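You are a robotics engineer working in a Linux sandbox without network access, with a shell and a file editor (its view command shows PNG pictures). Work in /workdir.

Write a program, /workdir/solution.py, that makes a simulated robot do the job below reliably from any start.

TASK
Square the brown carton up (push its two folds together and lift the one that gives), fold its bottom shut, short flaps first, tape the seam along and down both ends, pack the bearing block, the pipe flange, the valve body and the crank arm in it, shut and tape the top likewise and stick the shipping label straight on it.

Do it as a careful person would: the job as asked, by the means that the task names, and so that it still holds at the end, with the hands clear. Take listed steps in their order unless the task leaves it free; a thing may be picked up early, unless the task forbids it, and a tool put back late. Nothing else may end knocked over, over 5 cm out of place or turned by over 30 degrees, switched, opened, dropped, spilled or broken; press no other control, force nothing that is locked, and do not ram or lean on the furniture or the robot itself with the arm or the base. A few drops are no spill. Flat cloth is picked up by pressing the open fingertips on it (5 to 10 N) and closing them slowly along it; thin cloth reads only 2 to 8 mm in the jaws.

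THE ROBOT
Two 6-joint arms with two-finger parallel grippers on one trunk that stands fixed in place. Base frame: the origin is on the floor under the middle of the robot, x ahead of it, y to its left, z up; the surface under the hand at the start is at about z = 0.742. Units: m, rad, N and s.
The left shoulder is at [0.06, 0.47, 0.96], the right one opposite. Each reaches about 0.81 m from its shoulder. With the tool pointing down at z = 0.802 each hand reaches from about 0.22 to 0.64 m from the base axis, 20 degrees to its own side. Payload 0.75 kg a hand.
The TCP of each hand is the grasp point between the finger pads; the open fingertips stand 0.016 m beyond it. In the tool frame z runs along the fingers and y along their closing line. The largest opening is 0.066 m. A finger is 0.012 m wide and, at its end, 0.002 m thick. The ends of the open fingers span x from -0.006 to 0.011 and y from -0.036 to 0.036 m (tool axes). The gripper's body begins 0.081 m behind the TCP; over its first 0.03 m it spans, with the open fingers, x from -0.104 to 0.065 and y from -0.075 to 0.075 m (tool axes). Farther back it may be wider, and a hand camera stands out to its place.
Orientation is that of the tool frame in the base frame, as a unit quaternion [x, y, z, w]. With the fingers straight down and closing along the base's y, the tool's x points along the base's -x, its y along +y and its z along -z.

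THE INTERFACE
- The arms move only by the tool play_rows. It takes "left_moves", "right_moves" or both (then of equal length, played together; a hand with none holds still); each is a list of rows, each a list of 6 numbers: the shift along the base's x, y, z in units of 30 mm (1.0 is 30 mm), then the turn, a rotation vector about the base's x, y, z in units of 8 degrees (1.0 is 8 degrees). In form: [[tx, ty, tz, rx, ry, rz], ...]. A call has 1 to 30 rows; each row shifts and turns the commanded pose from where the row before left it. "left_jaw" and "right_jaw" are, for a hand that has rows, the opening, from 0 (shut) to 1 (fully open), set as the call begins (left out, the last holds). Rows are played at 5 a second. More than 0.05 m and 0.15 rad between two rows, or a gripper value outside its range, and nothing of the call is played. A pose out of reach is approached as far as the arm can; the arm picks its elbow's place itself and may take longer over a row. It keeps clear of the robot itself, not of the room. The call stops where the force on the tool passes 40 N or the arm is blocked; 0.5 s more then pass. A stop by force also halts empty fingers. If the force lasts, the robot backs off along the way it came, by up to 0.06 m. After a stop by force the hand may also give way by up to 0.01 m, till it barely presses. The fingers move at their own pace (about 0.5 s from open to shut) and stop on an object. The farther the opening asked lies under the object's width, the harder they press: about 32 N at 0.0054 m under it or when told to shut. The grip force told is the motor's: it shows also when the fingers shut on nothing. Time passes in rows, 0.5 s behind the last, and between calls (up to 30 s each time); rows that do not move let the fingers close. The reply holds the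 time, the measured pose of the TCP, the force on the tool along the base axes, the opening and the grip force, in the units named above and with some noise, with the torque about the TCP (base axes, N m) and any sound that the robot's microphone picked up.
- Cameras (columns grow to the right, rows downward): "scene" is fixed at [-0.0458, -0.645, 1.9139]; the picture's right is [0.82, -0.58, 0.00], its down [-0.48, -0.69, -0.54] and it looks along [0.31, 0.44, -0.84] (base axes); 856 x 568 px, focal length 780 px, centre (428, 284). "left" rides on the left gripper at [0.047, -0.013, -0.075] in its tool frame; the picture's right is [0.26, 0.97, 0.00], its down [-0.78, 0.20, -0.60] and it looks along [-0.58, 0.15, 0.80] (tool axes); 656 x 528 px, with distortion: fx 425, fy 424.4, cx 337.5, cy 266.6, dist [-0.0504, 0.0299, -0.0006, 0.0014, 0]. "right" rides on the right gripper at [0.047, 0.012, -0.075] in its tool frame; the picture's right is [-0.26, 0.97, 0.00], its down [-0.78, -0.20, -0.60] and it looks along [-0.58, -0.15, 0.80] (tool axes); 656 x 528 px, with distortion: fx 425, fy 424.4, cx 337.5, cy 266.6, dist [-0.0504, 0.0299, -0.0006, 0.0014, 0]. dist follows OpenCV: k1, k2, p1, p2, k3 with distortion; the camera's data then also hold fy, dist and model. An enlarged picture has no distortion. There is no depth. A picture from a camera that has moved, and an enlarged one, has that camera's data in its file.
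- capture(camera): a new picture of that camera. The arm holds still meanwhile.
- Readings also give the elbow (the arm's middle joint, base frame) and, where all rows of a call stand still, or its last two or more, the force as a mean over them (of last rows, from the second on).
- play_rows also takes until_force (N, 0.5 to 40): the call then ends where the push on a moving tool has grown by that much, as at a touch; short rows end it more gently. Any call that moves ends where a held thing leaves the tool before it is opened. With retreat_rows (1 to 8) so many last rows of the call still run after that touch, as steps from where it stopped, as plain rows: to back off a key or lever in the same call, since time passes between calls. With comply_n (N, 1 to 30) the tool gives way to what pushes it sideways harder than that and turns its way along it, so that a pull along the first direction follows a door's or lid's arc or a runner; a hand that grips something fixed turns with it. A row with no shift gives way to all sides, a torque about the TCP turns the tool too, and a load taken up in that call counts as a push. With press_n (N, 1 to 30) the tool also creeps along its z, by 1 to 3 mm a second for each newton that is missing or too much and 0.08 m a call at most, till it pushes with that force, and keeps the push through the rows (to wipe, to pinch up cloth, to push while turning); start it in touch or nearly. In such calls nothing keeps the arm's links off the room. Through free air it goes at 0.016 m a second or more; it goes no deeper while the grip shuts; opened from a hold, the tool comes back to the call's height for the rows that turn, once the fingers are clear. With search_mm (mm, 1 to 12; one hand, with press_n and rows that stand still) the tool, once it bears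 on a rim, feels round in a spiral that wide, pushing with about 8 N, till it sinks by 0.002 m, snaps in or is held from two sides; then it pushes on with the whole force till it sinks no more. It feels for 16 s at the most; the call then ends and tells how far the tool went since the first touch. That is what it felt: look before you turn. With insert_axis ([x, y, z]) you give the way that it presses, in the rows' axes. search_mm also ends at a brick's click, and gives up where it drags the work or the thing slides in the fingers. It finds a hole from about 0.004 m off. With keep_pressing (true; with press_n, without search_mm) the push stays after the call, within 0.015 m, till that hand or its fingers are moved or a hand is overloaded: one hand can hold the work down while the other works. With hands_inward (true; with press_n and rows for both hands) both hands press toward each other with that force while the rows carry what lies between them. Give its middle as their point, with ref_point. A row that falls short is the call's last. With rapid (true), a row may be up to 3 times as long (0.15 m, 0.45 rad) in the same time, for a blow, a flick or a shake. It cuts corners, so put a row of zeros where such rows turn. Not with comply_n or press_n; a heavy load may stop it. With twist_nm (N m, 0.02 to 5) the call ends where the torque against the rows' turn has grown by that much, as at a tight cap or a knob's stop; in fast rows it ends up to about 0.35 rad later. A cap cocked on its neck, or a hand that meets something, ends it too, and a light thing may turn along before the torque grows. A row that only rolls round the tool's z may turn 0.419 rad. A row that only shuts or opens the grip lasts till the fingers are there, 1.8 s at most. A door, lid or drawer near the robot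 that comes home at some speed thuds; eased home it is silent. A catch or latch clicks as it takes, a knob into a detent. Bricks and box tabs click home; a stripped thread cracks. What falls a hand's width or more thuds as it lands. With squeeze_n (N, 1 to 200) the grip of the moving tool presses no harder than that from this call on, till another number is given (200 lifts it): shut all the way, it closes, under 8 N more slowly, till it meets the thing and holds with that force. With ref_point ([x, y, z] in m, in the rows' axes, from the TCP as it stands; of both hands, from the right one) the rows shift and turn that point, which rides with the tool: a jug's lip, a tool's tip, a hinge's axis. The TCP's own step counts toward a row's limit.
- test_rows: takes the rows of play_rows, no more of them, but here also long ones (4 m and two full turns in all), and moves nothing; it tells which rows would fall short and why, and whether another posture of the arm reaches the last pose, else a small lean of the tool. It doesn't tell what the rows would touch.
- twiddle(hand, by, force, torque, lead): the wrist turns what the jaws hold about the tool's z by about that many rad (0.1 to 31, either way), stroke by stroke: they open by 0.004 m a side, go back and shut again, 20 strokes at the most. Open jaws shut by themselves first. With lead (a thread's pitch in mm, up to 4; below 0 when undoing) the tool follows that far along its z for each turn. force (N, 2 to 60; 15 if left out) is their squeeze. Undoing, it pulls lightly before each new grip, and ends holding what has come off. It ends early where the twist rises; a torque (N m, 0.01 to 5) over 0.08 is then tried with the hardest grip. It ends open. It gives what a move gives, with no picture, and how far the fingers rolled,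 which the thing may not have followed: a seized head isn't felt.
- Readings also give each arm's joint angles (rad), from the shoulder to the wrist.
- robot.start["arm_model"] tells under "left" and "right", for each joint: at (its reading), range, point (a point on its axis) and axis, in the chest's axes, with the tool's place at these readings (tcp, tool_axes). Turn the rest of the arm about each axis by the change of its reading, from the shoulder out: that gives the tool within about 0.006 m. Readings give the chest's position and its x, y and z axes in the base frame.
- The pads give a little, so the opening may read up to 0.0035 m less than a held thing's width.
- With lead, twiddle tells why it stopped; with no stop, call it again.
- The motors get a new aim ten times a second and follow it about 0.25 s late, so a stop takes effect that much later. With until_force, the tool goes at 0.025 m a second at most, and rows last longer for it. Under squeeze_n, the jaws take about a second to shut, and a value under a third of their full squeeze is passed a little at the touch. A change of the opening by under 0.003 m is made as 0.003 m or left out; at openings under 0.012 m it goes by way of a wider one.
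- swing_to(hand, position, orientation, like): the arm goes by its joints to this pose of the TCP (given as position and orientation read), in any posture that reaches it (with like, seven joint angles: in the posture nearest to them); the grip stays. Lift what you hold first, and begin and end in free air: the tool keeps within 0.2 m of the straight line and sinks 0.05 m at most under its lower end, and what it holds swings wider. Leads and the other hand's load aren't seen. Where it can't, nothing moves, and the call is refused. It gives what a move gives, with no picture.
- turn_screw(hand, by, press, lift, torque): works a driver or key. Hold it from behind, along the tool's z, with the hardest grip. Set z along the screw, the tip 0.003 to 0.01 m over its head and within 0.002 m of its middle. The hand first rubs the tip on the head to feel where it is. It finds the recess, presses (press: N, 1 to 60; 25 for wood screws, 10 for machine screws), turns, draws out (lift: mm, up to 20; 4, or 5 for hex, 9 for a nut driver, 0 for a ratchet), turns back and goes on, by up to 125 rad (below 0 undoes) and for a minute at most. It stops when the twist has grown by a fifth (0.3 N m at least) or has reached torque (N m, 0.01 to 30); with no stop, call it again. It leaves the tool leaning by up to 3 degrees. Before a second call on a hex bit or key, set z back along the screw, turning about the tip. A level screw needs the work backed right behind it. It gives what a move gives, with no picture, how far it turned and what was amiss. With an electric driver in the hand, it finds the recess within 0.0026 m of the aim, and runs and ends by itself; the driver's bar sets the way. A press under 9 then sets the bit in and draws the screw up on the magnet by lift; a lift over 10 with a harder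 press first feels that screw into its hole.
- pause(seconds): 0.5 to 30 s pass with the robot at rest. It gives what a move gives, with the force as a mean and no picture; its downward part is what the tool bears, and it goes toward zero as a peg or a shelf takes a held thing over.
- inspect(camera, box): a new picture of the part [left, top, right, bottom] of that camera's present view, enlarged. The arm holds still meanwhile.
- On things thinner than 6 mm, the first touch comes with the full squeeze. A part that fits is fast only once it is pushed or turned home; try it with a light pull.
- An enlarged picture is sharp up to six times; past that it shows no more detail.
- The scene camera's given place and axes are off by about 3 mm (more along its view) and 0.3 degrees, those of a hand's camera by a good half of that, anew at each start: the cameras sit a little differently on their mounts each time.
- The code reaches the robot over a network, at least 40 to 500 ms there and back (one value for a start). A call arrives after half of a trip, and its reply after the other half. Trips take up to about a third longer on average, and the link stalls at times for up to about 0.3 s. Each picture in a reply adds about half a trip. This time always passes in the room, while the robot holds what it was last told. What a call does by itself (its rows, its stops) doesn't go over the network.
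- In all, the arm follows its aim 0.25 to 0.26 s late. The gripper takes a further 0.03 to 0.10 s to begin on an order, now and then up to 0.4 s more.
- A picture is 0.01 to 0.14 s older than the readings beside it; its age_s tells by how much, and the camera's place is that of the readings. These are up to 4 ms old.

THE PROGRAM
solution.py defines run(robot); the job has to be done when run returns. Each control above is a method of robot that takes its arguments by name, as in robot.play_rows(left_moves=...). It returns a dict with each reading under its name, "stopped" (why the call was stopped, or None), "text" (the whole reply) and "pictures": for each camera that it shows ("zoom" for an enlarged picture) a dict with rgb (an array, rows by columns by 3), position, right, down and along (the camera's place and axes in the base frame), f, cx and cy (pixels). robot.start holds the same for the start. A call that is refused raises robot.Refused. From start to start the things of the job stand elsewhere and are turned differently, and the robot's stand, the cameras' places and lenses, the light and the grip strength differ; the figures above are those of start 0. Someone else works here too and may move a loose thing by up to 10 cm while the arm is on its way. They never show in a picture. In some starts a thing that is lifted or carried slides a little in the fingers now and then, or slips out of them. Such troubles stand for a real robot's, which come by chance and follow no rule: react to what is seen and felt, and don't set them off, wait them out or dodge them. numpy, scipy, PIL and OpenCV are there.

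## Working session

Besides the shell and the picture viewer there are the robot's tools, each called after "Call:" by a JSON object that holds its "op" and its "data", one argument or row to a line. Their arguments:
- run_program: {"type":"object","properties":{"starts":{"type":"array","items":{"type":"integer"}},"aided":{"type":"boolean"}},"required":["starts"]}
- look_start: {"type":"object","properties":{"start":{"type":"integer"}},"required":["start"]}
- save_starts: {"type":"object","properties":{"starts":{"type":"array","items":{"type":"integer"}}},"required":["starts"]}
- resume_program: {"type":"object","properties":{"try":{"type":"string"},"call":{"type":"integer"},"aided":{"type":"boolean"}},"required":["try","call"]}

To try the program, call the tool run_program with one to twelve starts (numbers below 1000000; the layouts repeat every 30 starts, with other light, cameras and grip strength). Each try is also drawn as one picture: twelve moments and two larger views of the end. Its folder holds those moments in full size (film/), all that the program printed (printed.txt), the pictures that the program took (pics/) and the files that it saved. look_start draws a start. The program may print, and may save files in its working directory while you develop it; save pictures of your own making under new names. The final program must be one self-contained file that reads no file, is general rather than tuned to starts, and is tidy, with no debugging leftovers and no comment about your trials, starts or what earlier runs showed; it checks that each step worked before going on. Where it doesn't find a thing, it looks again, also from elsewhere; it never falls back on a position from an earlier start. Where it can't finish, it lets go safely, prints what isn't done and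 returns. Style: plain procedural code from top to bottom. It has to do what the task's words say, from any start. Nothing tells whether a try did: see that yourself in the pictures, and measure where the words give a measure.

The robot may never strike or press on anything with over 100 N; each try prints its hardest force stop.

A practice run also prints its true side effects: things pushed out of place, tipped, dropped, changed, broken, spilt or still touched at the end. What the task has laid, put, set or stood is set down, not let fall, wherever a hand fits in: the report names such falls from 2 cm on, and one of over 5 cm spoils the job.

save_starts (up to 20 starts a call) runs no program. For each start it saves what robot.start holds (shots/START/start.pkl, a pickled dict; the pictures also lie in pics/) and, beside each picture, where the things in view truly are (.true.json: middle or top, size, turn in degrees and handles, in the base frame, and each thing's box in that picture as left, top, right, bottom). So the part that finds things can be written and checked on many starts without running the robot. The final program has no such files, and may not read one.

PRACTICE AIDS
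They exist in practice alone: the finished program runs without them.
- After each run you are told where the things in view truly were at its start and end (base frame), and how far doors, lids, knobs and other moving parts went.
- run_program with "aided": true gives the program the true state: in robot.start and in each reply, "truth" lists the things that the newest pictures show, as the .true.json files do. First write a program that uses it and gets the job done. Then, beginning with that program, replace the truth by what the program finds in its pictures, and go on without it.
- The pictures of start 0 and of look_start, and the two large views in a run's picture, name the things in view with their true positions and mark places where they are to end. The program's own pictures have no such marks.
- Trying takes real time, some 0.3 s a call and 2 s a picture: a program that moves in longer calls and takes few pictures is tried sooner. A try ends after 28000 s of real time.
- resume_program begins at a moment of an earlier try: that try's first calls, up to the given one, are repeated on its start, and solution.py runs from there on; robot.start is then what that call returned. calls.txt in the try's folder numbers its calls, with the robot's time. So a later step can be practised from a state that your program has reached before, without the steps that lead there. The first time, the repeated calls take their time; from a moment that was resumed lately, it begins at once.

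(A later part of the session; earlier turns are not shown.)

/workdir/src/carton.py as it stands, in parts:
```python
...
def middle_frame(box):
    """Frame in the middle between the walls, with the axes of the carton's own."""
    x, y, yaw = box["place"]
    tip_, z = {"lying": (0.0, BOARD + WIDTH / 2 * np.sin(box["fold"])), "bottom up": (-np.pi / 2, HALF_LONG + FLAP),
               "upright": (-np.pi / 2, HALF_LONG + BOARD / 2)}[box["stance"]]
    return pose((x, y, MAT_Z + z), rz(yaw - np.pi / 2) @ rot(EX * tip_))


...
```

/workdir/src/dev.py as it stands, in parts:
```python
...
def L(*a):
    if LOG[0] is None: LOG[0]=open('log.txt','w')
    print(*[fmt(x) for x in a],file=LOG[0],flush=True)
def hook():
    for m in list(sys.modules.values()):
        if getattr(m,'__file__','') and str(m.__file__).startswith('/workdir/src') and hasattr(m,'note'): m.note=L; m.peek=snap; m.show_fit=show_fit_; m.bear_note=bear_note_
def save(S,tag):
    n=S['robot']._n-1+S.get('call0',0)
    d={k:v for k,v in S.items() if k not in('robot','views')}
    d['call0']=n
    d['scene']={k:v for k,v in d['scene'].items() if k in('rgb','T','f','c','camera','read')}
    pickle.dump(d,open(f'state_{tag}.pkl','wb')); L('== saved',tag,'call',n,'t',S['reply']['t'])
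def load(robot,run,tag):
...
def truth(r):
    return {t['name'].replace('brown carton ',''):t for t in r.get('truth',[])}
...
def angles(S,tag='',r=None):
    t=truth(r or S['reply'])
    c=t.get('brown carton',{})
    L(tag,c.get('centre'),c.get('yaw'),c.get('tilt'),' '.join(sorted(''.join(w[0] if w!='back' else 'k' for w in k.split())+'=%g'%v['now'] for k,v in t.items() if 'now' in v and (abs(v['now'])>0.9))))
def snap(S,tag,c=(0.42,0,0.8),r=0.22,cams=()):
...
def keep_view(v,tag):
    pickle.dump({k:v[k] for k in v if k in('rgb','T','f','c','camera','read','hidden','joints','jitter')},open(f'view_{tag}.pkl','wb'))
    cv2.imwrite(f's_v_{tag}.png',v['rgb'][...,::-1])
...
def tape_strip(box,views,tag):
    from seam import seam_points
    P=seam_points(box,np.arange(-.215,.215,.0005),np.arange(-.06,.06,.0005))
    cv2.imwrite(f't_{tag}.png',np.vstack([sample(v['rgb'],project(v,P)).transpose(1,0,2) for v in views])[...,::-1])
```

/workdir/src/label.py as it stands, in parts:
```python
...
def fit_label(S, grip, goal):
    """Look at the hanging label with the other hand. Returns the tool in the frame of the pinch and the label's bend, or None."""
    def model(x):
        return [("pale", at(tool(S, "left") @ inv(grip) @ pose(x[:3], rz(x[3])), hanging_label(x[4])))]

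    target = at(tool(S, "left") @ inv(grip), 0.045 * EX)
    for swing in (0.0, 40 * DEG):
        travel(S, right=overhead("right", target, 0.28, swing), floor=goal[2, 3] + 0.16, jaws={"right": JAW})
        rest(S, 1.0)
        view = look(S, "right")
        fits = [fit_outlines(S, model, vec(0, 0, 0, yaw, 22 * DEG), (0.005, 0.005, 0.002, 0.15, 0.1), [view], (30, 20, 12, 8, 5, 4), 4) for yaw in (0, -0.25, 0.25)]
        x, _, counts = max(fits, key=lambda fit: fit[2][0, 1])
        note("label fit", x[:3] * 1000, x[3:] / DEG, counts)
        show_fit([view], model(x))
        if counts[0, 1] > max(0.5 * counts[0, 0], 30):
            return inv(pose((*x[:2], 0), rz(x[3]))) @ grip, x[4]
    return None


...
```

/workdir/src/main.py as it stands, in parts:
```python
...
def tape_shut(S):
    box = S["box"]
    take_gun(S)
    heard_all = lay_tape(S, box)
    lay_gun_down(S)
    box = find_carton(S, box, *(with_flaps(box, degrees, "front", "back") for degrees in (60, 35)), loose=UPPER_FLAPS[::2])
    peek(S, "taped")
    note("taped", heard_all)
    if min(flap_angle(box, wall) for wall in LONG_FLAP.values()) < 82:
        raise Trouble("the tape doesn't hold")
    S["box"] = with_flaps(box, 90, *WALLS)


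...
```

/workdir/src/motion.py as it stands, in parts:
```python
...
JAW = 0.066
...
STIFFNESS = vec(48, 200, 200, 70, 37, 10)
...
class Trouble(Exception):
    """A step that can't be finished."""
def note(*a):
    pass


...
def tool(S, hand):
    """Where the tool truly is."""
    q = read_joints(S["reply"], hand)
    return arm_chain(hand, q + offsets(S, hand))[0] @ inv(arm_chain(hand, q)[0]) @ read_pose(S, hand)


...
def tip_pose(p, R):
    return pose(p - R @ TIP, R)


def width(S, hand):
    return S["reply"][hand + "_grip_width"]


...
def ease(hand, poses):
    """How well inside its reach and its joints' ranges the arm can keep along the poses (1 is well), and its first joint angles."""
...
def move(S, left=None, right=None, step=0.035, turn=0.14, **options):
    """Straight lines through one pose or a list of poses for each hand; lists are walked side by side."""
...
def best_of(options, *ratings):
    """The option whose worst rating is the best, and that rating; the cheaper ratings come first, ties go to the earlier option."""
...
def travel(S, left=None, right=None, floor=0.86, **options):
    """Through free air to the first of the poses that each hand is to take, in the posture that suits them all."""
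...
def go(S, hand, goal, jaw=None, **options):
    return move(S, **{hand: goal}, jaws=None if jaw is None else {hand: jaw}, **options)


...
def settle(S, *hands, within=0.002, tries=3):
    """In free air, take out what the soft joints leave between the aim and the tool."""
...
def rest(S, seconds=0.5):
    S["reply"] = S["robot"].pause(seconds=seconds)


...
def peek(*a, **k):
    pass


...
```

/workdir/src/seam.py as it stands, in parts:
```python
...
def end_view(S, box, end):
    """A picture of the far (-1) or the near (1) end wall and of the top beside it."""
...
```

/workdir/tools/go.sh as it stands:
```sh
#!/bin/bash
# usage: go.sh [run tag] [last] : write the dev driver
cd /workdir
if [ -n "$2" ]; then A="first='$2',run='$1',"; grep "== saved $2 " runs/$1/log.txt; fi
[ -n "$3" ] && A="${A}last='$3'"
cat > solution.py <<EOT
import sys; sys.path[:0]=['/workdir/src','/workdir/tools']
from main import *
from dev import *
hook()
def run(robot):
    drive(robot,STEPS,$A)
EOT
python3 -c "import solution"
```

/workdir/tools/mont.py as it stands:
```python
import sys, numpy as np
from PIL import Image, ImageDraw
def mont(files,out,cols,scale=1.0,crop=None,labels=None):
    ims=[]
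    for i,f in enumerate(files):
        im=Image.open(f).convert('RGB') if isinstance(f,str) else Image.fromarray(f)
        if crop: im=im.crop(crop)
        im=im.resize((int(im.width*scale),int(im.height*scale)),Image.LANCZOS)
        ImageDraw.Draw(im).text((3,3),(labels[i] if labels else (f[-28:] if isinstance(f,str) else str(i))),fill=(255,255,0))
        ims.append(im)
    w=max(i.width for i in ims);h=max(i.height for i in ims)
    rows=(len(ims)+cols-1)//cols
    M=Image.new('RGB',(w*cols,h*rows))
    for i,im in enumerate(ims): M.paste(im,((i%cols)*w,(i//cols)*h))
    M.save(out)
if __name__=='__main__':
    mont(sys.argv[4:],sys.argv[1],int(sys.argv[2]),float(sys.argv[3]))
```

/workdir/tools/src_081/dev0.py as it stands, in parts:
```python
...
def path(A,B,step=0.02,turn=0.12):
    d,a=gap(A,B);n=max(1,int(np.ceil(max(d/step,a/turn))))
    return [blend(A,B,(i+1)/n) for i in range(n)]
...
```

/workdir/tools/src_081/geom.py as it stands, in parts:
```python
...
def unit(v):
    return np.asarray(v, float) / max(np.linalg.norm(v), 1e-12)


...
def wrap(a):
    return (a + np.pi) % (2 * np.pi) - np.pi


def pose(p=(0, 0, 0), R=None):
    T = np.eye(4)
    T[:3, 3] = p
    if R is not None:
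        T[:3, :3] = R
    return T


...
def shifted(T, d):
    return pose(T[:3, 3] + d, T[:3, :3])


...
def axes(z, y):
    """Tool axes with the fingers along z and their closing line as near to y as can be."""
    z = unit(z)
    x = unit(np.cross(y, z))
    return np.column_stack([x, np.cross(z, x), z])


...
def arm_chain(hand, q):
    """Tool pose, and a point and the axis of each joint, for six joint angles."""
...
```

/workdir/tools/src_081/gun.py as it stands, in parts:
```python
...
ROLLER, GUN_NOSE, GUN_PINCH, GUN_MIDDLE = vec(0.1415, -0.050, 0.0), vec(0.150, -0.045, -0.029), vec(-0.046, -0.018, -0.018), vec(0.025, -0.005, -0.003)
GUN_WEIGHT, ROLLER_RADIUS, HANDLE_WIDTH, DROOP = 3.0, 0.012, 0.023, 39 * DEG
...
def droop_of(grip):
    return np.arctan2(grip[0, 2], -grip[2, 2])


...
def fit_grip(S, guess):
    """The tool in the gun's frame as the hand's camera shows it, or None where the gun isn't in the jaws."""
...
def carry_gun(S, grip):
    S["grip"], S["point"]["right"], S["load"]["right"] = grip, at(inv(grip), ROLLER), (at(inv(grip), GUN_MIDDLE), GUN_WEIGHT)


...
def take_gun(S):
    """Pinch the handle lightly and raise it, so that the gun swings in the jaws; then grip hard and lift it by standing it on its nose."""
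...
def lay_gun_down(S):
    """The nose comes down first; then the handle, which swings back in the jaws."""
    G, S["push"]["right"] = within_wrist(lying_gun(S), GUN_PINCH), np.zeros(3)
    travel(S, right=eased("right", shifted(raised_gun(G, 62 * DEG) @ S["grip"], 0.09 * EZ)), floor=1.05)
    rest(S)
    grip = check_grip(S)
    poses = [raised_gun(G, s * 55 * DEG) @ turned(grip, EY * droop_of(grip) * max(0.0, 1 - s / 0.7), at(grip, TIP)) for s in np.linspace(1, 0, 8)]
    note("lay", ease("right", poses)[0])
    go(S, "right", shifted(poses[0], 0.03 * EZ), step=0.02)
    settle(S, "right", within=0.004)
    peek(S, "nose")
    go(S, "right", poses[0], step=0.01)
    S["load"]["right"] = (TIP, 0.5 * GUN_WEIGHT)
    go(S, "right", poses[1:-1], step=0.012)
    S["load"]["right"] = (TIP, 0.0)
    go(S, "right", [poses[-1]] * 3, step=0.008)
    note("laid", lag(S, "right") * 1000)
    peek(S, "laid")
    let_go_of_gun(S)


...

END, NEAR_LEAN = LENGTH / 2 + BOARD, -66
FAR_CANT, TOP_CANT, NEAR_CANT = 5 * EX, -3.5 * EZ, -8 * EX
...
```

```bash
cd /workdir; grep "fbf" runs/088_start1/log.txt | cut -c1-60 | head -3; cp src/gun.py tools/gun_088.py
python3 - <<'E'
s=open('src/gun.py').read()
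s=s.replace("x, _, counts = max(fits, key=lambda fit: fit[2][0, 1])","x, _, counts = max(fits, key=lambda fit: fit[2][0, 1] / max(fit[2][0, 0], 200))")
i=s.index("END, NEAR_LEAN = LENGTH")
s=s[:i]+'''END, TAPE_STEP, OFF_FACE = LENGTH / 2 + BOARD, 0.010, 0.012
# For each face: the way of the push, its strength, the roller's first and last place in the seam's frame, and the gun's lean at these.
FAR_WALL = (EX, 4.5, vec(-END - ROLLER_RADIUS, 0, -0.051), vec(-END - ROLLER_RADIUS, 0, -0.007), 0, -3)
FAR_HALF = (-EZ, 5.5, vec(0.009 - END, 0, ROLLER_RADIUS), vec(0.012, 0, ROLLER_RADIUS), -3, -3)
NEAR_HALF = (-EZ, 5.5, FAR_HALF[3], vec(END - 0.007, 0, ROLLER_RADIUS), -3, -14)
NEAR_WALL = (-EX, 4.0, vec(END + ROLLER_RADIUS, 0, -0.009), vec(END + ROLLER_RADIUS, 0, -0.054), -66, -62)


def seam_frame(box):
    """Frame on the middle of the shut carton's top, with x along the seam towards the robot."""
    return pose((*box["place"][:2], middle_frame(box)[2, 3] + HALF_LONG + BOARD / 2), rz(box["place"][2] + np.pi / 2))


def heard(S, sound):
    return any(sound in line for line in S["reply"]["text"].split("\\n") if line.startswith("heard"))


def roller_at(S, run):
    """Where the roller is by the joints: along the seam, beside it and over the top."""
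    return at(inv(run["frame"]), at(tool(S, "right"), S["point"]["right"]))


def taping_pose(S, run, place, lean):
    """The tool with the roller at a place in the seam's frame and the handle trailing by the lean."""
    R = np.column_stack([-EZ, -EX, EY]) @ rz(-lean * DEG)
    return run["frame"] @ pose(place + run["aside"] * EY - R @ ROLLER, R) @ S["grip"]


def check_grip(S):
    rest(S)
    grip = fit_grip(S, S["grip"])
    if grip is None:
        raise Trouble("the tape gun has slipped out of the hand")
    carry_gun(S, grip)
    return grip


def roll_to(S, run, places, lean, push=np.zeros(3), step=0.007):
    """Take the roller through places with a push, both in the seam's frame."""
    S["push"]["right"] = run["frame"][:3, :3] @ push
    if go(S, "right", [taping_pose(S, run, place, a) for place, a in zip(np.atleast_2d(places), np.resize(lean, 9))], step=step, turn=9 * step):
        raise Trouble("the tape gun is blocked")
    place = np.atleast_2d(places)[-1]
    note("r %d %d %d L%d P %.1f %.1f lag %.0f %.0f %.0f" % (*(place + run["aside"] * EY) * 1000, np.ravel(lean)[-1], *push[::2], *(place + run["aside"] * EY - roller_at(S, run)) * 1000), *[l[7:22] for l in S["reply"]["text"].split("\\n") if l.startswith("heard")])


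def set_roller(S, run, face, place, lean, press):
    """From free air, bring the roller to bear on a face. Returns whether tape came off the roll."""
    normal, rasped = face[0], False
    check_grip(S)
    roll_to(S, run, place - OFF_FACE * normal, lean)
    settle(S, "right")
    # On the near wall the push twists the gun downward in the jaws.
    for share, rise in ((0.0, 0.0), (0.5, 0.002), (1.0, 0.007)):
        roll_to(S, run, place + EZ * rise * (face is NEAR_WALL), lean, share * press * normal)
        rasped |= heard(S, "rip")
        run["whole"] &= not (heard(S, "snap") and run["onward"])
    return rasped


def tape_face(S, run, face, bearing=False):
    """Roll the tape on over a face. The roll rasps every two centimetres; where it falls silent, the roller is beside the seam and goes back."""
    normal, press, first, last, *leans = face
    ahead, length = unit(last - first), np.linalg.norm(last - first)
    laid, aside, run["onward"] = 0.0 if bearing else None, run["aside"], face is not FAR_WALL

    def spot(way):
        return first + way * ahead, leans[0] + (leans[1] - leans[0]) * way / length

    for shift, more in ((0, 0), (-0.013, 0.7), (0.013, 0.7), (0, 1.5), (-0.025, 1.0), (0.025, 1.0)):
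        way, drag, run["aside"] = laid or 0.0, 0.5, aside + shift
        if bearing or set_roller(S, run, face, *spot(way), press + more) or laid is not None:
            laid, bearing = way, False
            if face is NEAR_WALL:
                check_grip(S)
            while way < length and way - laid < 0.031:
                way = min(way + TAPE_STEP, length)
                roll_to(S, run, *spot(way), (press + more) * normal + drag * ahead)
                behind = (spot(way)[0] - roller_at(S, run)) @ ahead
                drag = np.clip(drag + (90 if ahead[0] else 180) * behind, -1.0, 4.0)
                if heard(S, "rip"):
                    if heard(S, "snap") and way - laid > 0.015:
                        break
                    laid = way - max(behind, 0.0)
            if laid > length - 0.018:
                return
        run["onward"] = False
        roll_to(S, run, [spot(way)[0] - OFF_FACE * normal, spot(laid or 0.0)[0] - OFF_FACE * normal], [spot(way)[1], spot(laid or 0.0)[1]])
    raise Trouble("the tape doesn't come off the roll")


def round_edge(S, run, before, after):
    """In free air from the end of one face to the start of the next."""
    start, goal = before[3] - OFF_FACE * before[0], after[2] - OFF_FACE * after[0]
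    corner = start + after[0] * ((goal - start) @ after[0]) * 0.8 - before[0] * 0.002
    roll_to(S, run, before[3], before[5])
    roll_to(S, run, [start, corner, goal], [before[5], after[4], after[4]], step=0.012)


def hold_beside_seam(S, frame):
    """The left hand gets out of the gun's way and holds the carton down by its left flap."""
    poses = [frame @ tip_pose(vec(-0.02, -0.056, 0), axes(vec(-np.sin(tilt) * np.sin(skew), np.sin(tilt) * np.cos(skew), -np.cos(tilt)), sense * EX))
             for tilt in (35 * DEG, 45 * DEG) for skew in (0, 20 * DEG) for sense in (1, -1)]
    T = best_of(poses, lambda T: ease("left", [T])[0] / 0.7)[0]
    start, S["push"]["left"] = S["aim"]["left"], np.zeros(3)
    go(S, "left", [shifted(start, frame[:3, :3] @ away) for away in ((0, 0, 0), (0.02, 0, 0.03), (0.03, -0.11, 0.03))], step=0.015)
    travel(S, left=shifted(T, frame[:3, :3] @ (0, -0.04, 0.03)), floor=frame[2, 3] + 0.03, jaws={"left": JAW})
    peek(S, "left off")
    go(S, "left", shifted(T, 0.012 * EZ))
    settle(S, "left")
    S["push"]["left"] = -14 * EZ
    go(S, "left", T, step=0.003)
    peek(S, "left on")


def cut_tape(S, run):
    """Tipping the gun on the near wall brings its blade to the tape."""
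    place = NEAR_WALL[3]
    for lean in range(-52, -20, 5):
        roll_to(S, run, place, lean, -2.5 * EX - 1.5 * EZ)
        if heard(S, "snap"):
            break
    roll_to(S, run, place + 0.035 * EX, lean)


def lay_tape(S, box):
    """Up the far wall, along the seam and down the near wall. Returns whether the tape was heard to run without a gap."""
    run = {"frame": seam_frame(box), "aside": 0.0, "whole": True}
    start = FAR_WALL[2] - 0.022 * EX
    travel(S, right=taping_pose(S, run, vec(start[0], 0.08, 0.035), 0), floor=run["frame"][2, 3] + 0.2)
    check_grip(S)
    roll_to(S, run, [start * vec(1, 0, 0), start], 0, step=0.015)
    tape_face(S, run, FAR_WALL)
    peek(S, "far")
    round_edge(S, run, FAR_WALL, FAR_HALF)
    tape_face(S, run, FAR_HALF)
    peek(S, "middle")
    hold_beside_seam(S, run["frame"])
    tape_face(S, run, NEAR_HALF, bearing=True)
    round_edge(S, run, NEAR_HALF, NEAR_WALL)
    peek(S, "edge")
    tape_face(S, run, NEAR_WALL)
    peek(S, "near")
    cut_tape(S, run)
    S["push"]["left"] = np.zeros(3)
    move(S, [S["aim"]["left"], shifted(S["aim"]["left"], run["frame"][:3, :3] @ (0, -0.03, 0.04))],
         [S["aim"]["right"], taping_pose(S, run, vec(0.15, 0.03, 0.05), -30)], step=0.015)
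    peek(S, "off")
    return run["whole"]
'''
s=s.replace("""    rest(S)
    grip = check_grip(S)
    poses = [raised""","""    grip = check_grip(S)
    poses = [raised""")
open('src/gun.py','w').write(s)
s=open('src/dev.py').read()
s=s.replace("""    L(tag,c.get('centre'),c.get('yaw'),c.get('tilt'),""","""    if S.get('grip') is not None and 'red tape gun' in t and c:
        g=t['red tape gun']; a=c['yaw']*DEG; yh=vec(-np.sin(a),np.cos(a),0); up=1 if abs(wrap(a-150*DEG))<1.5 else -1
        tag+=' [true y %.0f tilt %s]'%(((np.array(g['centre'])-c['centre'])@yh*up-.0768*up-.1415*np.sin((g['tilt']-90)*DEG))*1000,g['tilt'])
    L(tag,c.get('centre'),c.get('yaw'),c.get('tilt'),""")
open('src/dev.py','w').write(s)
s=open('src/main.py').read()
s=s.replace('''    peek(S, "taped")
''','''    peek(S, "taped")
    tape_pictures(S, box)
''')
open('src/main.py','w').write(s)
s=open('src/dev.py').read()
s=s.replace("m.bear_note=bear_note_","m.bear_note=bear_note_; m.tape_pictures=tape_pictures_")
s+='''
def tape_pictures_(S,box):
    from seam import end_view
    box=box|{'flaps':box['flaps']|{k:np.pi/2 for k in (('front',-1),('back',-1),('left',-1),('right',-1))}}
    vs=[end_view(S,box,e) for e in (-1,1)]; tag=box['stance'][:2]
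    for v,e in zip(vs,'ab'): keep_view(v,tag+e)
    pickle.dump(box,open(f'box_{tag}.pkl','wb')); tape_strip(box,vs,tag)
'''
open('src/dev.py','w').write(s)
E
head -3 src/label.py src/square.py; tools/go.sh 085_start1 long1 tape1
```

```text
end [0.418, 0.009, 0.868] 145.0 90 fbf=90.3 kbf=90.4 kw=92.4
lean5 [0.418, 0.009, 0.868] 145.0 90 fbf=90.3 kbf=90.4 kw=92
out [0.418, 0.009, 0.868] 145.0 90 fbf=90.3 kbf=90.4 kw=92.4
==> src/label.py <==
from seam import *

# ---------------------------------------------------------------- the label

==> src/square.py <==
from label import *

# ---------------------------------------------------------------- squaring up
== saved long1 call 227 t 397.8
```

Call:
{"op": "resume_program", "data": {
  "try": "085_start1",
  "call": 227,
  "aided": true
}}

```text
start 1: the program ran to its end; ended at 562 s after 118 calls; force stops 0; side effects: ct box front bottom is still touched; ct gun is still touched; picture: runs/090_start1/film.png
truly, at the start (base frame, m): brown carton middle [0.473, 0.07, 0.744], turned -94.0 degrees; bearing block middle [0.339, 0.483, 0.754], turned -94.0 degrees; brown carton inside top [0.428, 0.073, 0.82], turned -94.0 degrees; pipe flange middle [0.317, -0.331, 0.756], turned 78.0 degrees; valve body middle [0.346, 0.31, 0.757], turned 95.0 degrees; crank arm middle [0.289, -0.498, 0.752], turned 91.0 degrees; shipping label middle [0.474, 0.306, 0.815], turned -95.0 degrees; brown carton back bottom flap middle [0.373, -0.073, 0.753], turned to 0.0 degrees (shut 90.0, open 0.0); brown carton back wall middle [0.462, -0.08, 0.753], turned to 178.0 degrees (shut 90.0, open 0.0); brown carton front bottom flap middle [0.384, 0.076, 0.744], turned to 0.0 degrees (shut 90.0, open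 0.0); brown carton back top flap middle [0.55, -0.086, 0.753], turned to 0.0 degrees (shut 90.0, open 0.0); label feeder middle [0.5, 0.304, 0.777], turned -95.0 degrees; brown carton left bottom flap middle [0.39, 0.111, 0.75], turned to 0.0 degrees (shut 90.0, open 0.0); brown carton left wall middle [0.475, 0.105, 0.75], turned to 2.0 degrees (shut 90.0, open 0.0); brown carton front top flap middle [0.561, 0.063, 0.744], turned to 0.0 degrees (shut 90.0, open 0.0); brown carton left top flap middle [0.56, 0.099, 0.75], turned to 0.0 degrees (shut 90.0, open 0.0)
truly, at the end (base frame, m): brown carton middle [0.416, 0.006, 0.868], turned 144.0 degrees; bearing block middle [0.339, 0.483, 0.754], turned -94.0 degrees; brown carton inside top [0.371, -0.056, 0.913], turned 144.0 degrees; pipe flange middle [0.317, -0.331, 0.756], turned 78.0 degrees; valve body middle [0.346, 0.31, 0.757], turned 95.0 degrees; crank arm middle [0.289, -0.498, 0.752], turned 91.0 degrees; shipping label middle [0.474, 0.306, 0.815], turned -95.0 degrees; brown carton front bottom flap middle [0.393, -0.025, 0.919], turned to 90.3 degrees (shut 90.0, open 0.0); red tape gun middle [0.17, 0.068, 1.013], turned -27.0 degrees; brown carton left bottom flap middle [0.428, -0.097, 0.915], turned to 90.2 degrees (shut 90.0, open 0.0); brown carton back bottom flap middle [0.343, -0.084, 0.919], turned to 89.9 degrees (shut 90.0, open 0.0); brown carton right bottom flap middle [0.308, -0.011, 0.913], turned to 93.3 degrees (shut 90.0, open 0.0); brown carton left wall middle [0.458, -0.12, 0.868], turned to 87.8 degrees (shut 90.0, open 0.0); brown carton right wall middle [0.278, 0.012, 0.868], turned to 87.8 degrees (shut 90.0, open 0.0); brown carton back wall middle [0.32, -0.114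, 0.868], turned to 92.2 degrees (shut 90.0, open 0.0); brown carton back top flap middle [0.321, -0.114, 0.78], turned to 1.3 degrees (shut 90.0, open 0.0)
truly, parts that move: brown carton back bottom flap turns from 90 (shut) to 0 (open) degrees: 0 at the start, 0 to 90.4 on the way, 89.9 at the end; brown carton back wall turns from 90 (shut) to 0 (open) degrees: 178 at the start, 92.2 to 178 on the way, 92.2 at the end; brown carton front bottom flap turns from 90 (shut) to 0 (open) degrees: 0 at the start, 0 to 90.4 on the way, 90.3 at the end; brown carton back top flap turns from 90 (shut) to 0 (open) degrees: 0 at the start, -0.7 to 1.3 on the way, 1.3 at the end; brown carton left bottom flap turns from 90 (shut) to 0 (open) degrees: 0 at the start, 0 to 90.9 on the way, 90.2 at the end; brown carton left wall turns from 90 (shut) to 0 (open) degrees: 2 at the start, 2 to 87.8 on the way, 87.8 at the end; brown carton front top flap turns from 90 (shut) to 0 (open) degrees: 0 at the start, 0 to 0 on the way, 0 at the end; brown carton left top flap turns from 90 (shut) to 0 (open) degrees: 0 at the start, 0 to 0 on the way, -0 at the end
FAILED tape1 Trouble('the tape gun has slipped out of the hand')
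```

```bash
cd /workdir; cut -c1-110 runs/090_start1/log.txt | sed 's/ fbf.*//'
```

```text
spot tape gun [0.5154, -0.3812, 0.0197] 0.7763 0.9871
raise 0.4276
swung [0.419, 0.007, 0.868] 148.0 90
stood [0.419, 0.007, 0.868] 148.0 90
grip [-0.2628, -0.4859, 4.9264] [-0.2045, 3.4138, -0.0794] 35.5863 [[3.4, 281, 128], [3.1, 281, 124], [3.8, 28
r -147 0 -51 L0 P 0.0 0.0 lag -1 4 2
grip [-0.2092, -0.3736, 1.1283] [0.1554, -0.2646, -0.1338] 35.8502 [[-0.3, 279, 119], [-0.5, 283, 120], [0.1, 
r -137 0 -51 L0 P 0.0 0.0 lag 2 1 1
r -125 0 -51 L0 P 0.0 0.0 lag 5 0 -0
r -125 0 -51 L0 P 2.2 0.0 lag 0 -0 1
r -125 0 -51 L0 P 4.5 0.0 lag -18 -0 2 rip
r -125 0 -40 L0 P 4.5 0.5 lag -20 -1 2
r -125 0 -30 L-1 P 4.5 0.9 lag -20 -0 1 rip
r -125 0 -20 L-2 P 4.5 1.1 lag -20 0 -0 rip
r -125 0 -10 L-2 P 4.5 1.0 lag -20 1 0
r -125 0 -6 L-3 P 4.5 1.1 lag -20 1 1
far [true y 2 tilt 89] [0.419, 0.007, 0.868] 148.0 90
r -125 0 -7 L-3 P 0.0 0.0 lag -2 1 -1
r -104 0 24 L-3 P 0.0 0.0 lag -1 4 -1
grip [-2.1649, -0.101, -0.0178] [-0.0691, -0.7237, -0.9826] 36.5676 [[-0.7, 281, 123], [-0.9, 281, 120], [-0.5
r -104 0 24 L-3 P 0.0 0.0 lag 1 4 2
r -104 0 12 L-3 P -0.0 -0.0 lag 0 -1 -3
r -104 0 12 L-3 P -0.0 -2.8 lag 0 -3 1
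r -104 0 12 L-3 P -0.0 -5.5 lag 0 -7 4
r -104 0 24 L-3 P 0.0 0.0 lag 2 -3 -2
grip [-0.3903, -0.0471, 0.0886] [-0.2156, -0.372, -0.0423] 36.9411 [[-0.3, 277, 127], [-0.4, 280, 129], [-0.0,
r -104 -13 24 L-3 P 0.0 0.0 lag -1 -3 0
r -104 -13 12 L-3 P -0.0 -0.0 lag -0 0 -2
r -104 -13 12 L-3 P -0.0 -3.1 lag -2 -1 4
r -104 -13 12 L-3 P -0.0 -6.2 lag -2 -3 6 rip
r -94 -13 12 L-3 P 0.5 -6.2 lag -1 -5 6 rip
r -84 -13 12 L-3 P 0.4 -6.2 lag -0 -5 6
r -74 -13 12 L-3 P 0.3 -6.2 lag -0 -5 6 rip
r -64 -13 12 L-3 P 0.3 -6.2 lag -2 -4 5 rip
r -54 -13 12 L-3 P 0.1 -6.2 lag 1 -4 5
r -44 -13 12 L-3 P 0.3 -6.2 lag 1 -5 5 rip
r -34 -13 12 L-3 P 0.3 -6.2 lag 2 -4 5
r -24 -13 12 L-3 P 0.5 -6.2 lag 1 -4 5 rip
r -14 -13 12 L-3 P 0.6 -6.2 lag -2 -4 5
r -4 -13 12 L-3 P 0.4 -6.2 lag -1 -5 5 rip
r 5 -13 12 L-3 P 0.3 -6.2 lag 1 -4 5
r 11 -13 12 L-3 P 0.4 -6.2 lag 1 -4 5 rip
middle [true y -4 tilt 88] [0.419, 0.007, 0.868] 148.0 90
left off [true y -7 tilt 88] [0.417, 0.008, 0.868] 144.0 90
left on [true y -9 tilt 88] [0.416, 0.006, 0.868] 144.0 90
r 22 -13 12 L-4 P 0.5 -5.5 lag -1 -3 5
r 32 -13 12 L-5 P 0.5 -5.5 lag -1 -3 4 rip
r 41 -13 12 L-6 P 0.3 -5.5 lag -0 -6 4
r 52 -13 12 L-7 P 0.3 -5.5 lag -1 -4 4
r 62 -13 12 L-8 P 0.2 -5.5 lag 0 -6 3 rip
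r 72 -13 12 L-9 P 0.2 -5.5 lag -1 -4 3 rip
r 82 -13 12 L-11 P 0.2 -5.5 lag -1 -6 3
r 92 -13 12 L-12 P 0.1 -5.5 lag 1 -3 3 rip
r 102 -13 12 L-13 P 0.1 -5.5 lag 1 -4 2
r 106 -13 12 L-14 P 0.2 -5.5 lag -1 -2 2
r 106 -13 12 L-14 P 0.0 0.0 lag -2 -1 1
r 137 -13 -9 L-66 P 0.0 0.0 lag 1 -5 2
edge [true y 11 tilt 89] [0.416, 0.006, 0.868] 144.0 90
grip [-0.4431, -0.0124, -0.1792] [-0.5396, -0.5757, 0.7449] 37.5327 [[-0.7, 280, 123], [-0.9, 281, 124], [-0.6
r 137 -13 -9 L-66 P 0.0 0.0 lag 1 -4 1
r 125 -13 -9 L-66 P -0.0 -0.0 lag -3 -0 1
r 125 -13 -6 L-66 P -2.0 -0.0 lag -0 -0 -1
r 125 -13 -1 L-66 P -4.0 -0.0 lag 9 -1 -4 rip
grip [-1.0208, 0.1172, -0.1032] [-0.7871, 0.6124, 6.5395] 36.8512 [[0.6, 282, 131], [-10.5, 364, 130], [0.8, 2
r 125 -13 -19 L-65 P -4.0 -0.5 lag 6 -4 -1 rip
r 125 -13 -28 L-64 P -4.0 -0.7 lag 6 -4 -3
r 125 -13 -39 L-63 P -4.0 -1.3 lag 6 -3 -1
r 125 -13 -49 L-62 P -4.0 -1.5 lag 6 -4 -0
r 137 -13 -17 L-65 P 0.0 0.0 lag -1 -1 -0
grip [-0.0178, 0.6693, -0.2656] [-0.5072, 4.5024, 4.5209] 32.1063 [[-3.7, 283, 120], [-8.4, 329, 122], [4.5, 2
r 137 -26 -17 L-65 P 0.0 0.0 lag 0 -2 1
r 125 -26 -17 L-65 P -0.0 -0.0 lag -3 -1 -1
r 125 -26 -15 L-65 P -2.4 -0.0 lag -2 -1 -0
r 125 -26 -10 L-65 P -4.7 -0.0 lag 4 1 -5 rip
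grip [-1.9147, 1.0361, 0.1218] [-0.6652, 5.7577, 3.0012] 26.0929 [[2.8, 259, 122], [-17.4, 303, 154], [5.8, 24
r 125 -26 -27 L-64 P -4.7 -0.5 lag 2 -3 -5
r 125 -26 -37 L-63 P -4.7 -1.5 lag 2 -1 -1
r 125 -26 -47 L-62 P -4.7 -1.7 lag 2 -2 -2
r 125 -26 -54 L-62 P -4.7 -2.1 lag 2 -2 -1
r 137 -26 -17 L-65 P 0.0 0.0 lag -1 -2 1
grip [0.0227, 0.6932, -0.9108] [-0.4272, 0.3591, 1.3875] 25.5961 [[0.1, 236, 121], [-19.9, 300, 154], [0.4, 23
r 137 0 -17 L-65 P 0.0 0.0 lag 0 -0 -2
r 125 0 -17 L-65 P -0.0 -0.0 lag -5 -1 1
r 125 0 -15 L-65 P -2.4 -0.0 lag -4 -0 1 rip
r 125 0 -10 L-65 P -4.7 -0.0 lag -2 0 -3
!! FAILED tape1 Trouble('the tape gun has slipped out of the hand') 
```

```bash
cd /workdir/runs/090_start1; ls; grep "^grip" log.txt | tail -4; python3 /workdir/tools/mont.py /tmp/m.png 3 0.8 s_*edge.png f_007.png f_008.png f_009.png f_010.png $(ls film/* | tail -1)
```

```text
calls.txt
f_001.png
f_002.png
f_003.png
f_004.png
f_005.png
f_006.png
f_007.png
f_008.png
f_009.png
f_010.png
film
film.png
log.txt
pics
printed.txt
s_029_swung.png
s_030_stood.png
s_031_far.png
s_032_middle.png
s_033_left off.png
s_034_left on.png
s_035_edge.png
solution.py
grip [-1.0208, 0.1172, -0.1032] [-0.7871, 0.6124, 6.5395] 36.8512 [[0.6, 282, 131], [-10.5, 364, 130], [0.8, 282, 131]]
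grip [-0.0178, 0.6693, -0.2656] [-0.5072, 4.5024, 4.5209] 32.1063 [[-3.7, 283, 120], [-8.4, 329, 122], [4.5, 276, 134]]
grip [-1.9147, 1.0361, 0.1218] [-0.6652, 5.7577, 3.0012] 26.0929 [[2.8, 259, 122], [-17.4, 303, 154], [5.8, 242, 125]]
grip [0.0227, 0.6932, -0.9108] [-0.4272, 0.3591, 1.3875] 25.5961 [[0.1, 236, 121], [-19.9, 300, 154], [0.4, 235, 121]]
```

View /tmp/m.png

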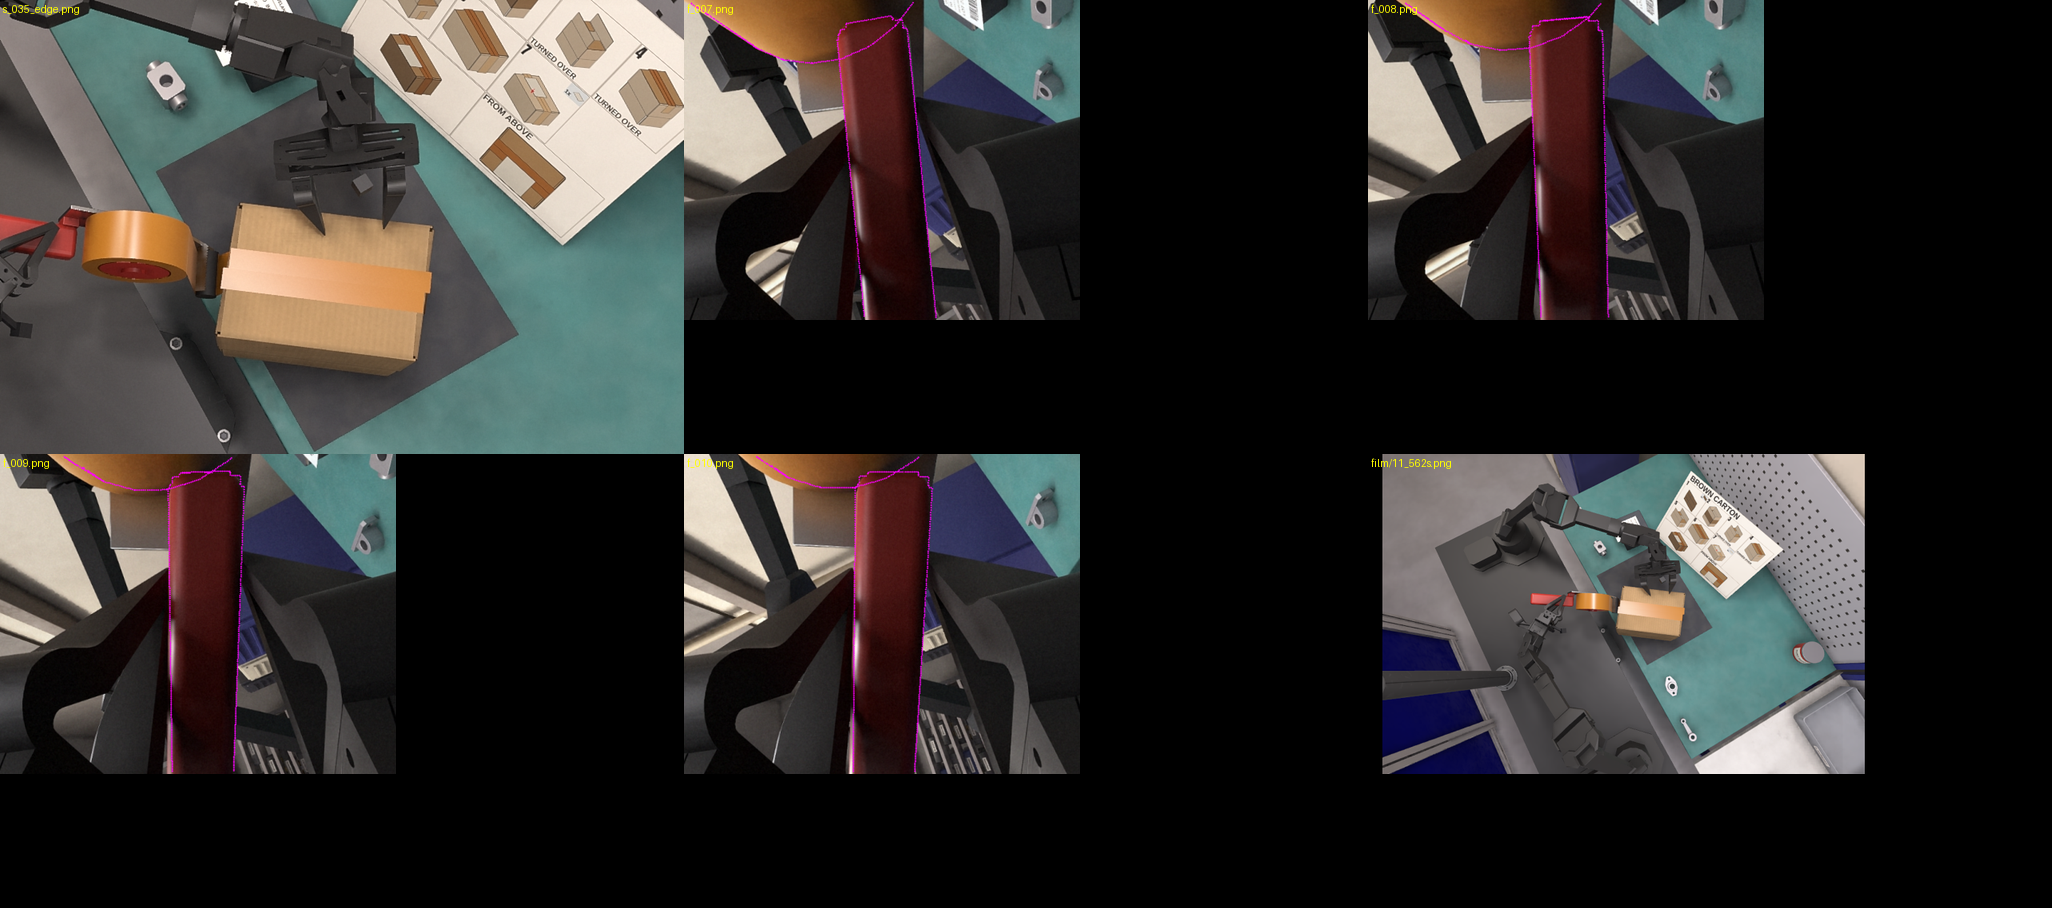

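```bash
cd /workdir
cat > solution.py <<'E'
import sys; sys.path[:0]=['/workdir/src','/workdir/tools']
from main import *
from dev import *
hook()
import gun
def near_trials(S,run):
    F=run['frame']; gun.note=lambda *a:None
    def true():
        t=truth(S['reply']); g=t['red tape gun']; c=t['brown carton']
        a=c['yaw']*DEG; yh=vec(-np.sin(a),np.cos(a),0); d=np.array(g['centre'])-c['centre']; dy=wrap((g['yaw']-c['yaw']+180)*DEG)
        return 'y %.0f yaw %.0f'%((d@yh-.0768-.15*np.sin(dy))*1000,dy/DEG)
    def to(x,z,lean,cant,fx,fz,step=.007):
        R=rz(cant*DEG)@np.column_stack([-EZ,-EX,EY])@rz(-lean*DEG); p=vec(x,run['aside'],z)
        S['push']['right']=F[:3,:3]@vec(fx,0,fz)
        go(S,'right',F@pose(p-R@ROLLER,R)@S['grip'],step=step)
        s=''.join(w[0] for w in('snap','rip') if heard(S,w)) or '.'
        return '%s z%.0f w%.1f %s lag %s'%(s,z*1000,width(S,'right')*1000,true(),((p-roller_at(S,run))*1000).round(0))
    def fit(tag):
        rest(S); g=fit_grip(S,S['grip'])
        if g is not None: carry_gun(S,g); L(tag,'droop %.1f twist %.1f'%(droop_of(g)/DEG,np.arctan2(g[0,1],-g[1,1])/DEG))
        snap(S,'n',c=at(F,(END,0,0)),r=.12)
    gun.holds=lambda *a:True
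    for l0,l1,cant,f in ((-80,-80,6,3.3),(-80,-80,6,4.5),(-78,-70,6,3.3),(-78,-70,6,4.2),(-78,-70,0,4.2),(-78,-70,10,4.2),(-66,-66,6,3.5)):
        L('--',l0,l1,cant,f)
        to(END+.024,-.007,l0,cant,0,0); fit('before'); to(END+.024,-.007,l0,cant,0,0); settle(S,'right')
        model,points,dirs=arm_chain('right',S['joints']['right']); J=np.cross(dirs,at(model,S['point']['right'])-points)@F[:3,:3]
        L('compliance mm/N',(J.T@(J/STIFFNESS[:,None])*1000).round(1)[[0,0,1,2],[0,2,1,2]],'q',(S['joints']['right']/DEG).round(0))
        to(END+.012,-.007,l0,cant,0,0); to(END+.012,-.007,l0,cant,-f/2,0)
        for s in np.linspace(0,1,5): L('  ',to(END+.012,-.009-.042*s,l0+(l1-l0)*s,cant,-f,-1.0*(s>0)))
        to(END+.024,-.05,l1,cant,0,0); fit('after')
        to(END+.024,.025,-66,0,0,0,.015); to(END-.02,.025,-66,0,0,0,.015); to(END-.02,.012,-66,0,0,-5); to(END-.02,.035,-66,0,0,0); to(END+.024,.035,-66,0,0,0,.015)
def run(robot):
    S=load(robot,'085_start1','long1'); box=S['box']; take_gun(S)
    run = {"frame": seam_frame(box), "aside": -0.006, "whole": True}
    start = FAR_WALL[2] - 0.022 * EX
    travel(S, right=taping_pose(S, run, vec(start[0], 0.08, 0.035), 0), floor=run["frame"][2, 3] + 0.2)
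    check_grip(S)
    roll_to(S, run, [start * vec(1, 0, 0), start], 0, step=0.015)
    tape_face(S, run, FAR_WALL)
    round_edge(S, run, FAR_WALL, FAR_HALF)
    tape_face(S, run, FAR_HALF)
    S['run']=run; save(S,'middle')
    hold_beside_seam(S, run["frame"])
    tape_face(S, run, NEAR_HALF, bearing=True)
    round_edge(S, run, NEAR_HALF, NEAR_WALL)
    save(S,'edge'); snap(S,'edge'); run['aside']=-.013
    near_trials(S,run)
E
python3 -c "import solution"
```

```text
(no output)
```

Call:
{"op": "resume_program", "data": {
  "try": "085_start1",
  "call": 227,
  "aided": true
}}

```text
start 1: the program ran to its end; ended at 703 s after 231 calls; force stops 0; side effects: ct box front bottom is still touched; ct gun is still touched; picture: runs/091_start1/film.png
truly, at the start (base frame, m): brown carton middle [0.473, 0.07, 0.744], turned -94.0 degrees; bearing block middle [0.339, 0.483, 0.754], turned -94.0 degrees; brown carton inside top [0.428, 0.073, 0.82], turned -94.0 degrees; pipe flange middle [0.317, -0.331, 0.756], turned 78.0 degrees; valve body middle [0.346, 0.31, 0.757], turned 95.0 degrees; crank arm middle [0.289, -0.498, 0.752], turned 91.0 degrees; shipping label middle [0.474, 0.306, 0.815], turned -95.0 degrees; brown carton back bottom flap middle [0.373, -0.073, 0.753], turned to 0.0 degrees (shut 90.0, open 0.0); brown carton back wall middle [0.462, -0.08, 0.753], turned to 178.0 degrees (shut 90.0, open 0.0); brown carton front bottom flap middle [0.384, 0.076, 0.744], turned to 0.0 degrees (shut 90.0, open 0.0); brown carton back top flap middle [0.55, -0.086, 0.753], turned to 0.0 degrees (shut 90.0, open 0.0); label feeder middle [0.5, 0.304, 0.777], turned -95.0 degrees; brown carton left bottom flap middle [0.39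, 0.111, 0.75], turned to 0.0 degrees (shut 90.0, open 0.0); brown carton left wall middle [0.475, 0.105, 0.75], turned to 2.0 degrees (shut 90.0, open 0.0); brown carton front top flap middle [0.561, 0.063, 0.744], turned to 0.0 degrees (shut 90.0, open 0.0); brown carton left top flap middle [0.56, 0.099, 0.75], turned to 0.0 degrees (shut 90.0, open 0.0)
truly, at the end (base frame, m): brown carton middle [0.415, 0.006, 0.868], turned 145.0 degrees; bearing block middle [0.339, 0.483, 0.754], turned -94.0 degrees; brown carton inside top [0.371, -0.056, 0.913], turned 145.0 degrees; pipe flange middle [0.317, -0.331, 0.756], turned 78.0 degrees; valve body middle [0.346, 0.31, 0.757], turned 95.0 degrees; crank arm middle [0.289, -0.498, 0.752], turned 91.0 degrees; shipping label middle [0.474, 0.306, 0.815], turned -95.0 degrees; brown carton front bottom flap middle [0.393, -0.025, 0.919], turned to 90.3 degrees (shut 90.0, open 0.0); red tape gun middle [0.167, 0.09, 1.058], turned -32.0 degrees; brown carton left bottom flap middle [0.429, -0.097, 0.915], turned to 90.5 degrees (shut 90.0, open 0.0); brown carton back bottom flap middle [0.344, -0.085, 0.92], turned to 89.1 degrees (shut 90.0, open 0.0); brown carton right bottom flap middle [0.308, -0.013, 0.913], turned to 93.1 degrees (shut 90.0, open 0.0); brown carton left wall middle [0.46, -0.12, 0.868], turned to 88.0 degrees (shut 90.0, open 0.0); brown carton back wall middle [0.322, -0.116, 0.868], turned to 92.0 degrees (shut 90.0, open 0.0); brown carton right wall middle [0.278, 0.01, 0.868], turned to 88.0 degrees (shut 90.0, open 0.0); brown carton back top flap middle [0.323, -0.115, 0.78], turned to 1.4 degrees (shut 90.0, open 0.0)
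truly, parts that move: brown carton back bottom flap turns from 90 (shut) to 0 (open) degrees: 0 at the start, 0 to 90.4 on the way, 89.1 at the end; brown carton back wall turns from 90 (shut) to 0 (open) degrees: 178 at the start, 92 to 178 on the way, 92 at the end; brown carton front bottom flap turns from 90 (shut) to 0 (open) degrees: 0 at the start, 0 to 90.4 on the way, 90.3 at the end; brown carton back top flap turns from 90 (shut) to 0 (open) degrees: 0 at the start, -0.8 to 1.5 on the way, 1.4 at the end; brown carton left bottom flap turns from 90 (shut) to 0 (open) degrees: 0 at the start, 0 to 90.9 on the way, 90.5 at the end; brown carton left wall turns from 90 (shut) to 0 (open) degrees: 2 at the start, 2 to 88 on the way, 88 at the end; brown carton front top flap turns from 90 (shut) to 0 (open) degrees: 0 at the start, 0 to 0 on the way, 0 at the end; brown carton left top flap turns from 90 (shut) to 0 (open) degrees: 0 at the start, 0 to 0 on the way, -0 at the end
```

```bash
cd /workdir; cut -c1-110 runs/091_start1/log.txt | sed 's/ fbf.*//' | grep -v "^r \|^grip\|^n "; grep -c "^r " runs/091_start1/log.txt
```

```text
spot tape gun [0.5154, -0.3812, 0.0197] 0.7763 0.9871
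raise 0.4276
swung [0.419, 0.007, 0.868] 148.0 90
stood [0.419, 0.007, 0.868] 148.0 90
== saved middle call 281 t 480.4
left off [true y -4 tilt 90] [0.418, 0.008, 0.868] 144.0 90
left on [true y -6 tilt 90] [0.417, 0.006, 0.868] 144.0 90
== saved edge call 302 t 515.2
edge [true y 16 tilt 89] [0.416, 0.006, 0.868] 144.0 90
-- -80 -80 6 3.3
before droop 38.4 twist -0.3
compliance mm/N [7.3, -1.3, 2.4, 5.4] q [107.0, 43.0, 73.0, -88.0, 79.0, 33.0]
   . z-9 w22.0 y -2 yaw 10 lag [-4. -2. -7.]
   r z-20 w22.0 y -2 yaw 10 lag [-4. -3. -3.]
   r z-30 w22.0 y -2 yaw 10 lag [-4. -3. -1.]
   . z-40 w22.0 y -3 yaw 10 lag [-4. -1. -1.]
   . z-51 w22.0 y -5 yaw 11 lag [-4. -1. -3.]
after droop 39.1 twist 2.5
-- -80 -80 6 4.5
before droop 39.7 twist -0.2
compliance mm/N [7.3, -1.3, 2.5, 5.3] q [107.0, 44.0, 72.0, -86.0, 79.0, 31.0]
   . z-9 w22.1 y -7 yaw 11 lag [-3. -1. -4.]
   r z-20 w22.1 y -8 yaw 11 lag [-2. -2. -2.]
   r z-30 w22.7 y -19 yaw 14 lag [ 1. -2. -2.]
   . z-40 w22.9 y -24 yaw 15 lag [ 2. -1. -2.]
   . z-51 w22.9 y -24 yaw 15 lag [ 2. -1. -2.]
after droop 41.1 twist 5.4
-- -78 -70 6 3.3
before droop 44.5 twist 0.0
compliance mm/N [7.3, -1.3, 2.8, 4.9] q [107.0, 45.0, 65.0, -82.0, 83.0, 27.0]
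   . z-9 w22.0 y -8 yaw 11 lag [-4. -2. -2.]
   r z-20 w22.5 y -16 yaw 13 lag [ 0. -4.  1.]
   . z-30 w22.9 y -25 yaw 15 lag [ 4. -4.  1.]
   . z-40 w22.9 y -26 yaw 15 lag [ 4. -3. -0.]
   . z-51 w22.9 y -27 yaw 15 lag [ 5. -2. -2.]
after droop 50.4 twist 5.2
-- -78 -70 6 4.2
before droop 49.0 twist 0.8
compliance mm/N [7.1, -1.2, 3.1, 4.6] q [107.0, 49.0, 58.0, -80.0, 87.0, 22.0]
   r z-9 w22.5 y -20 yaw 14 lag [-0. -1. -1.]
   . z-20 w22.5 y -16 yaw 13 lag [ 1. -2.  2.]
   r z-30 w22.5 y -18 yaw 13 lag [ 1. -3.  1.]
   . z-40 w22.5 y -19 yaw 13 lag [ 2. -2.  2.]
   . z-51 w22.7 y -19 yaw 13 lag [ 2. -2.  1.]
after droop 52.6 twist 4.8
-- -78 -70 0 4.2
before droop 52.1 twist 0.0
compliance mm/N [6.6, -0.9, 3.7, 4.1] q [105.0, 65.0, 25.0, -78.0, 98.0, 7.0]
   r z-9 w22.0 y -9 yaw 5 lag [ 0.  0. -0.]
   . z-20 w22.0 y -5 yaw 4 lag [ 1. -2.  3.]
   r z-30 w22.1 y -6 yaw 4 lag [ 1. -2.  2.]
   . z-40 w22.1 y -6 yaw 4 lag [ 2. -2.  1.]
   . z-51 w22.1 y -5 yaw 4 lag [ 3. -3.  1.]
after droop 54.6 twist 3.3
-- -78 -70 10 4.2
before droop 64.1 twist -0.3
compliance mm/N [6.8, -0.8, 3.7, 3.6] q [107.0, 58.0, 39.0, -76.0, 100.0, 12.0]
   . z-9 w22.1 y 33 yaw 2 lag [-3.  0. -3.]
   . z-20 w22.7 y 35 yaw 1 lag [ 1. -2. -0.]
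   . z-30 w22.7 y 35 yaw 1 lag [ 2. -3.  1.]
   . z-40 w22.9 y 37 yaw 0 lag [ 4. -3. -2.]
   . z-51 w23.0 y 35 yaw -1 lag [ 5. -4. -1.]
after droop 52.2 twist 6.0
-- -66 -66 6 3.5
before droop 52.5 twist 0.8
compliance mm/N [7.7, -1.4, 3.2, 3.9] q [104.0, 42.0, 57.0, -70.0, 86.0, 20.0]
   r z-9 w22.0 y -9 yaw 9 lag [-2. -3. -4.]
   r z-20 w22.1 y -10 yaw 9 lag [-1. -4. -1.]
   . z-30 w22.1 y -10 yaw 9 lag [-0. -4. -1.]
   r z-40 w22.3 y -10 yaw 9 lag [-1. -4. -0.]
   . z-51 w22.3 y -8 yaw 8 lag [-1. -4.  0.]
after droop 53.3 twist 3.5
40
```

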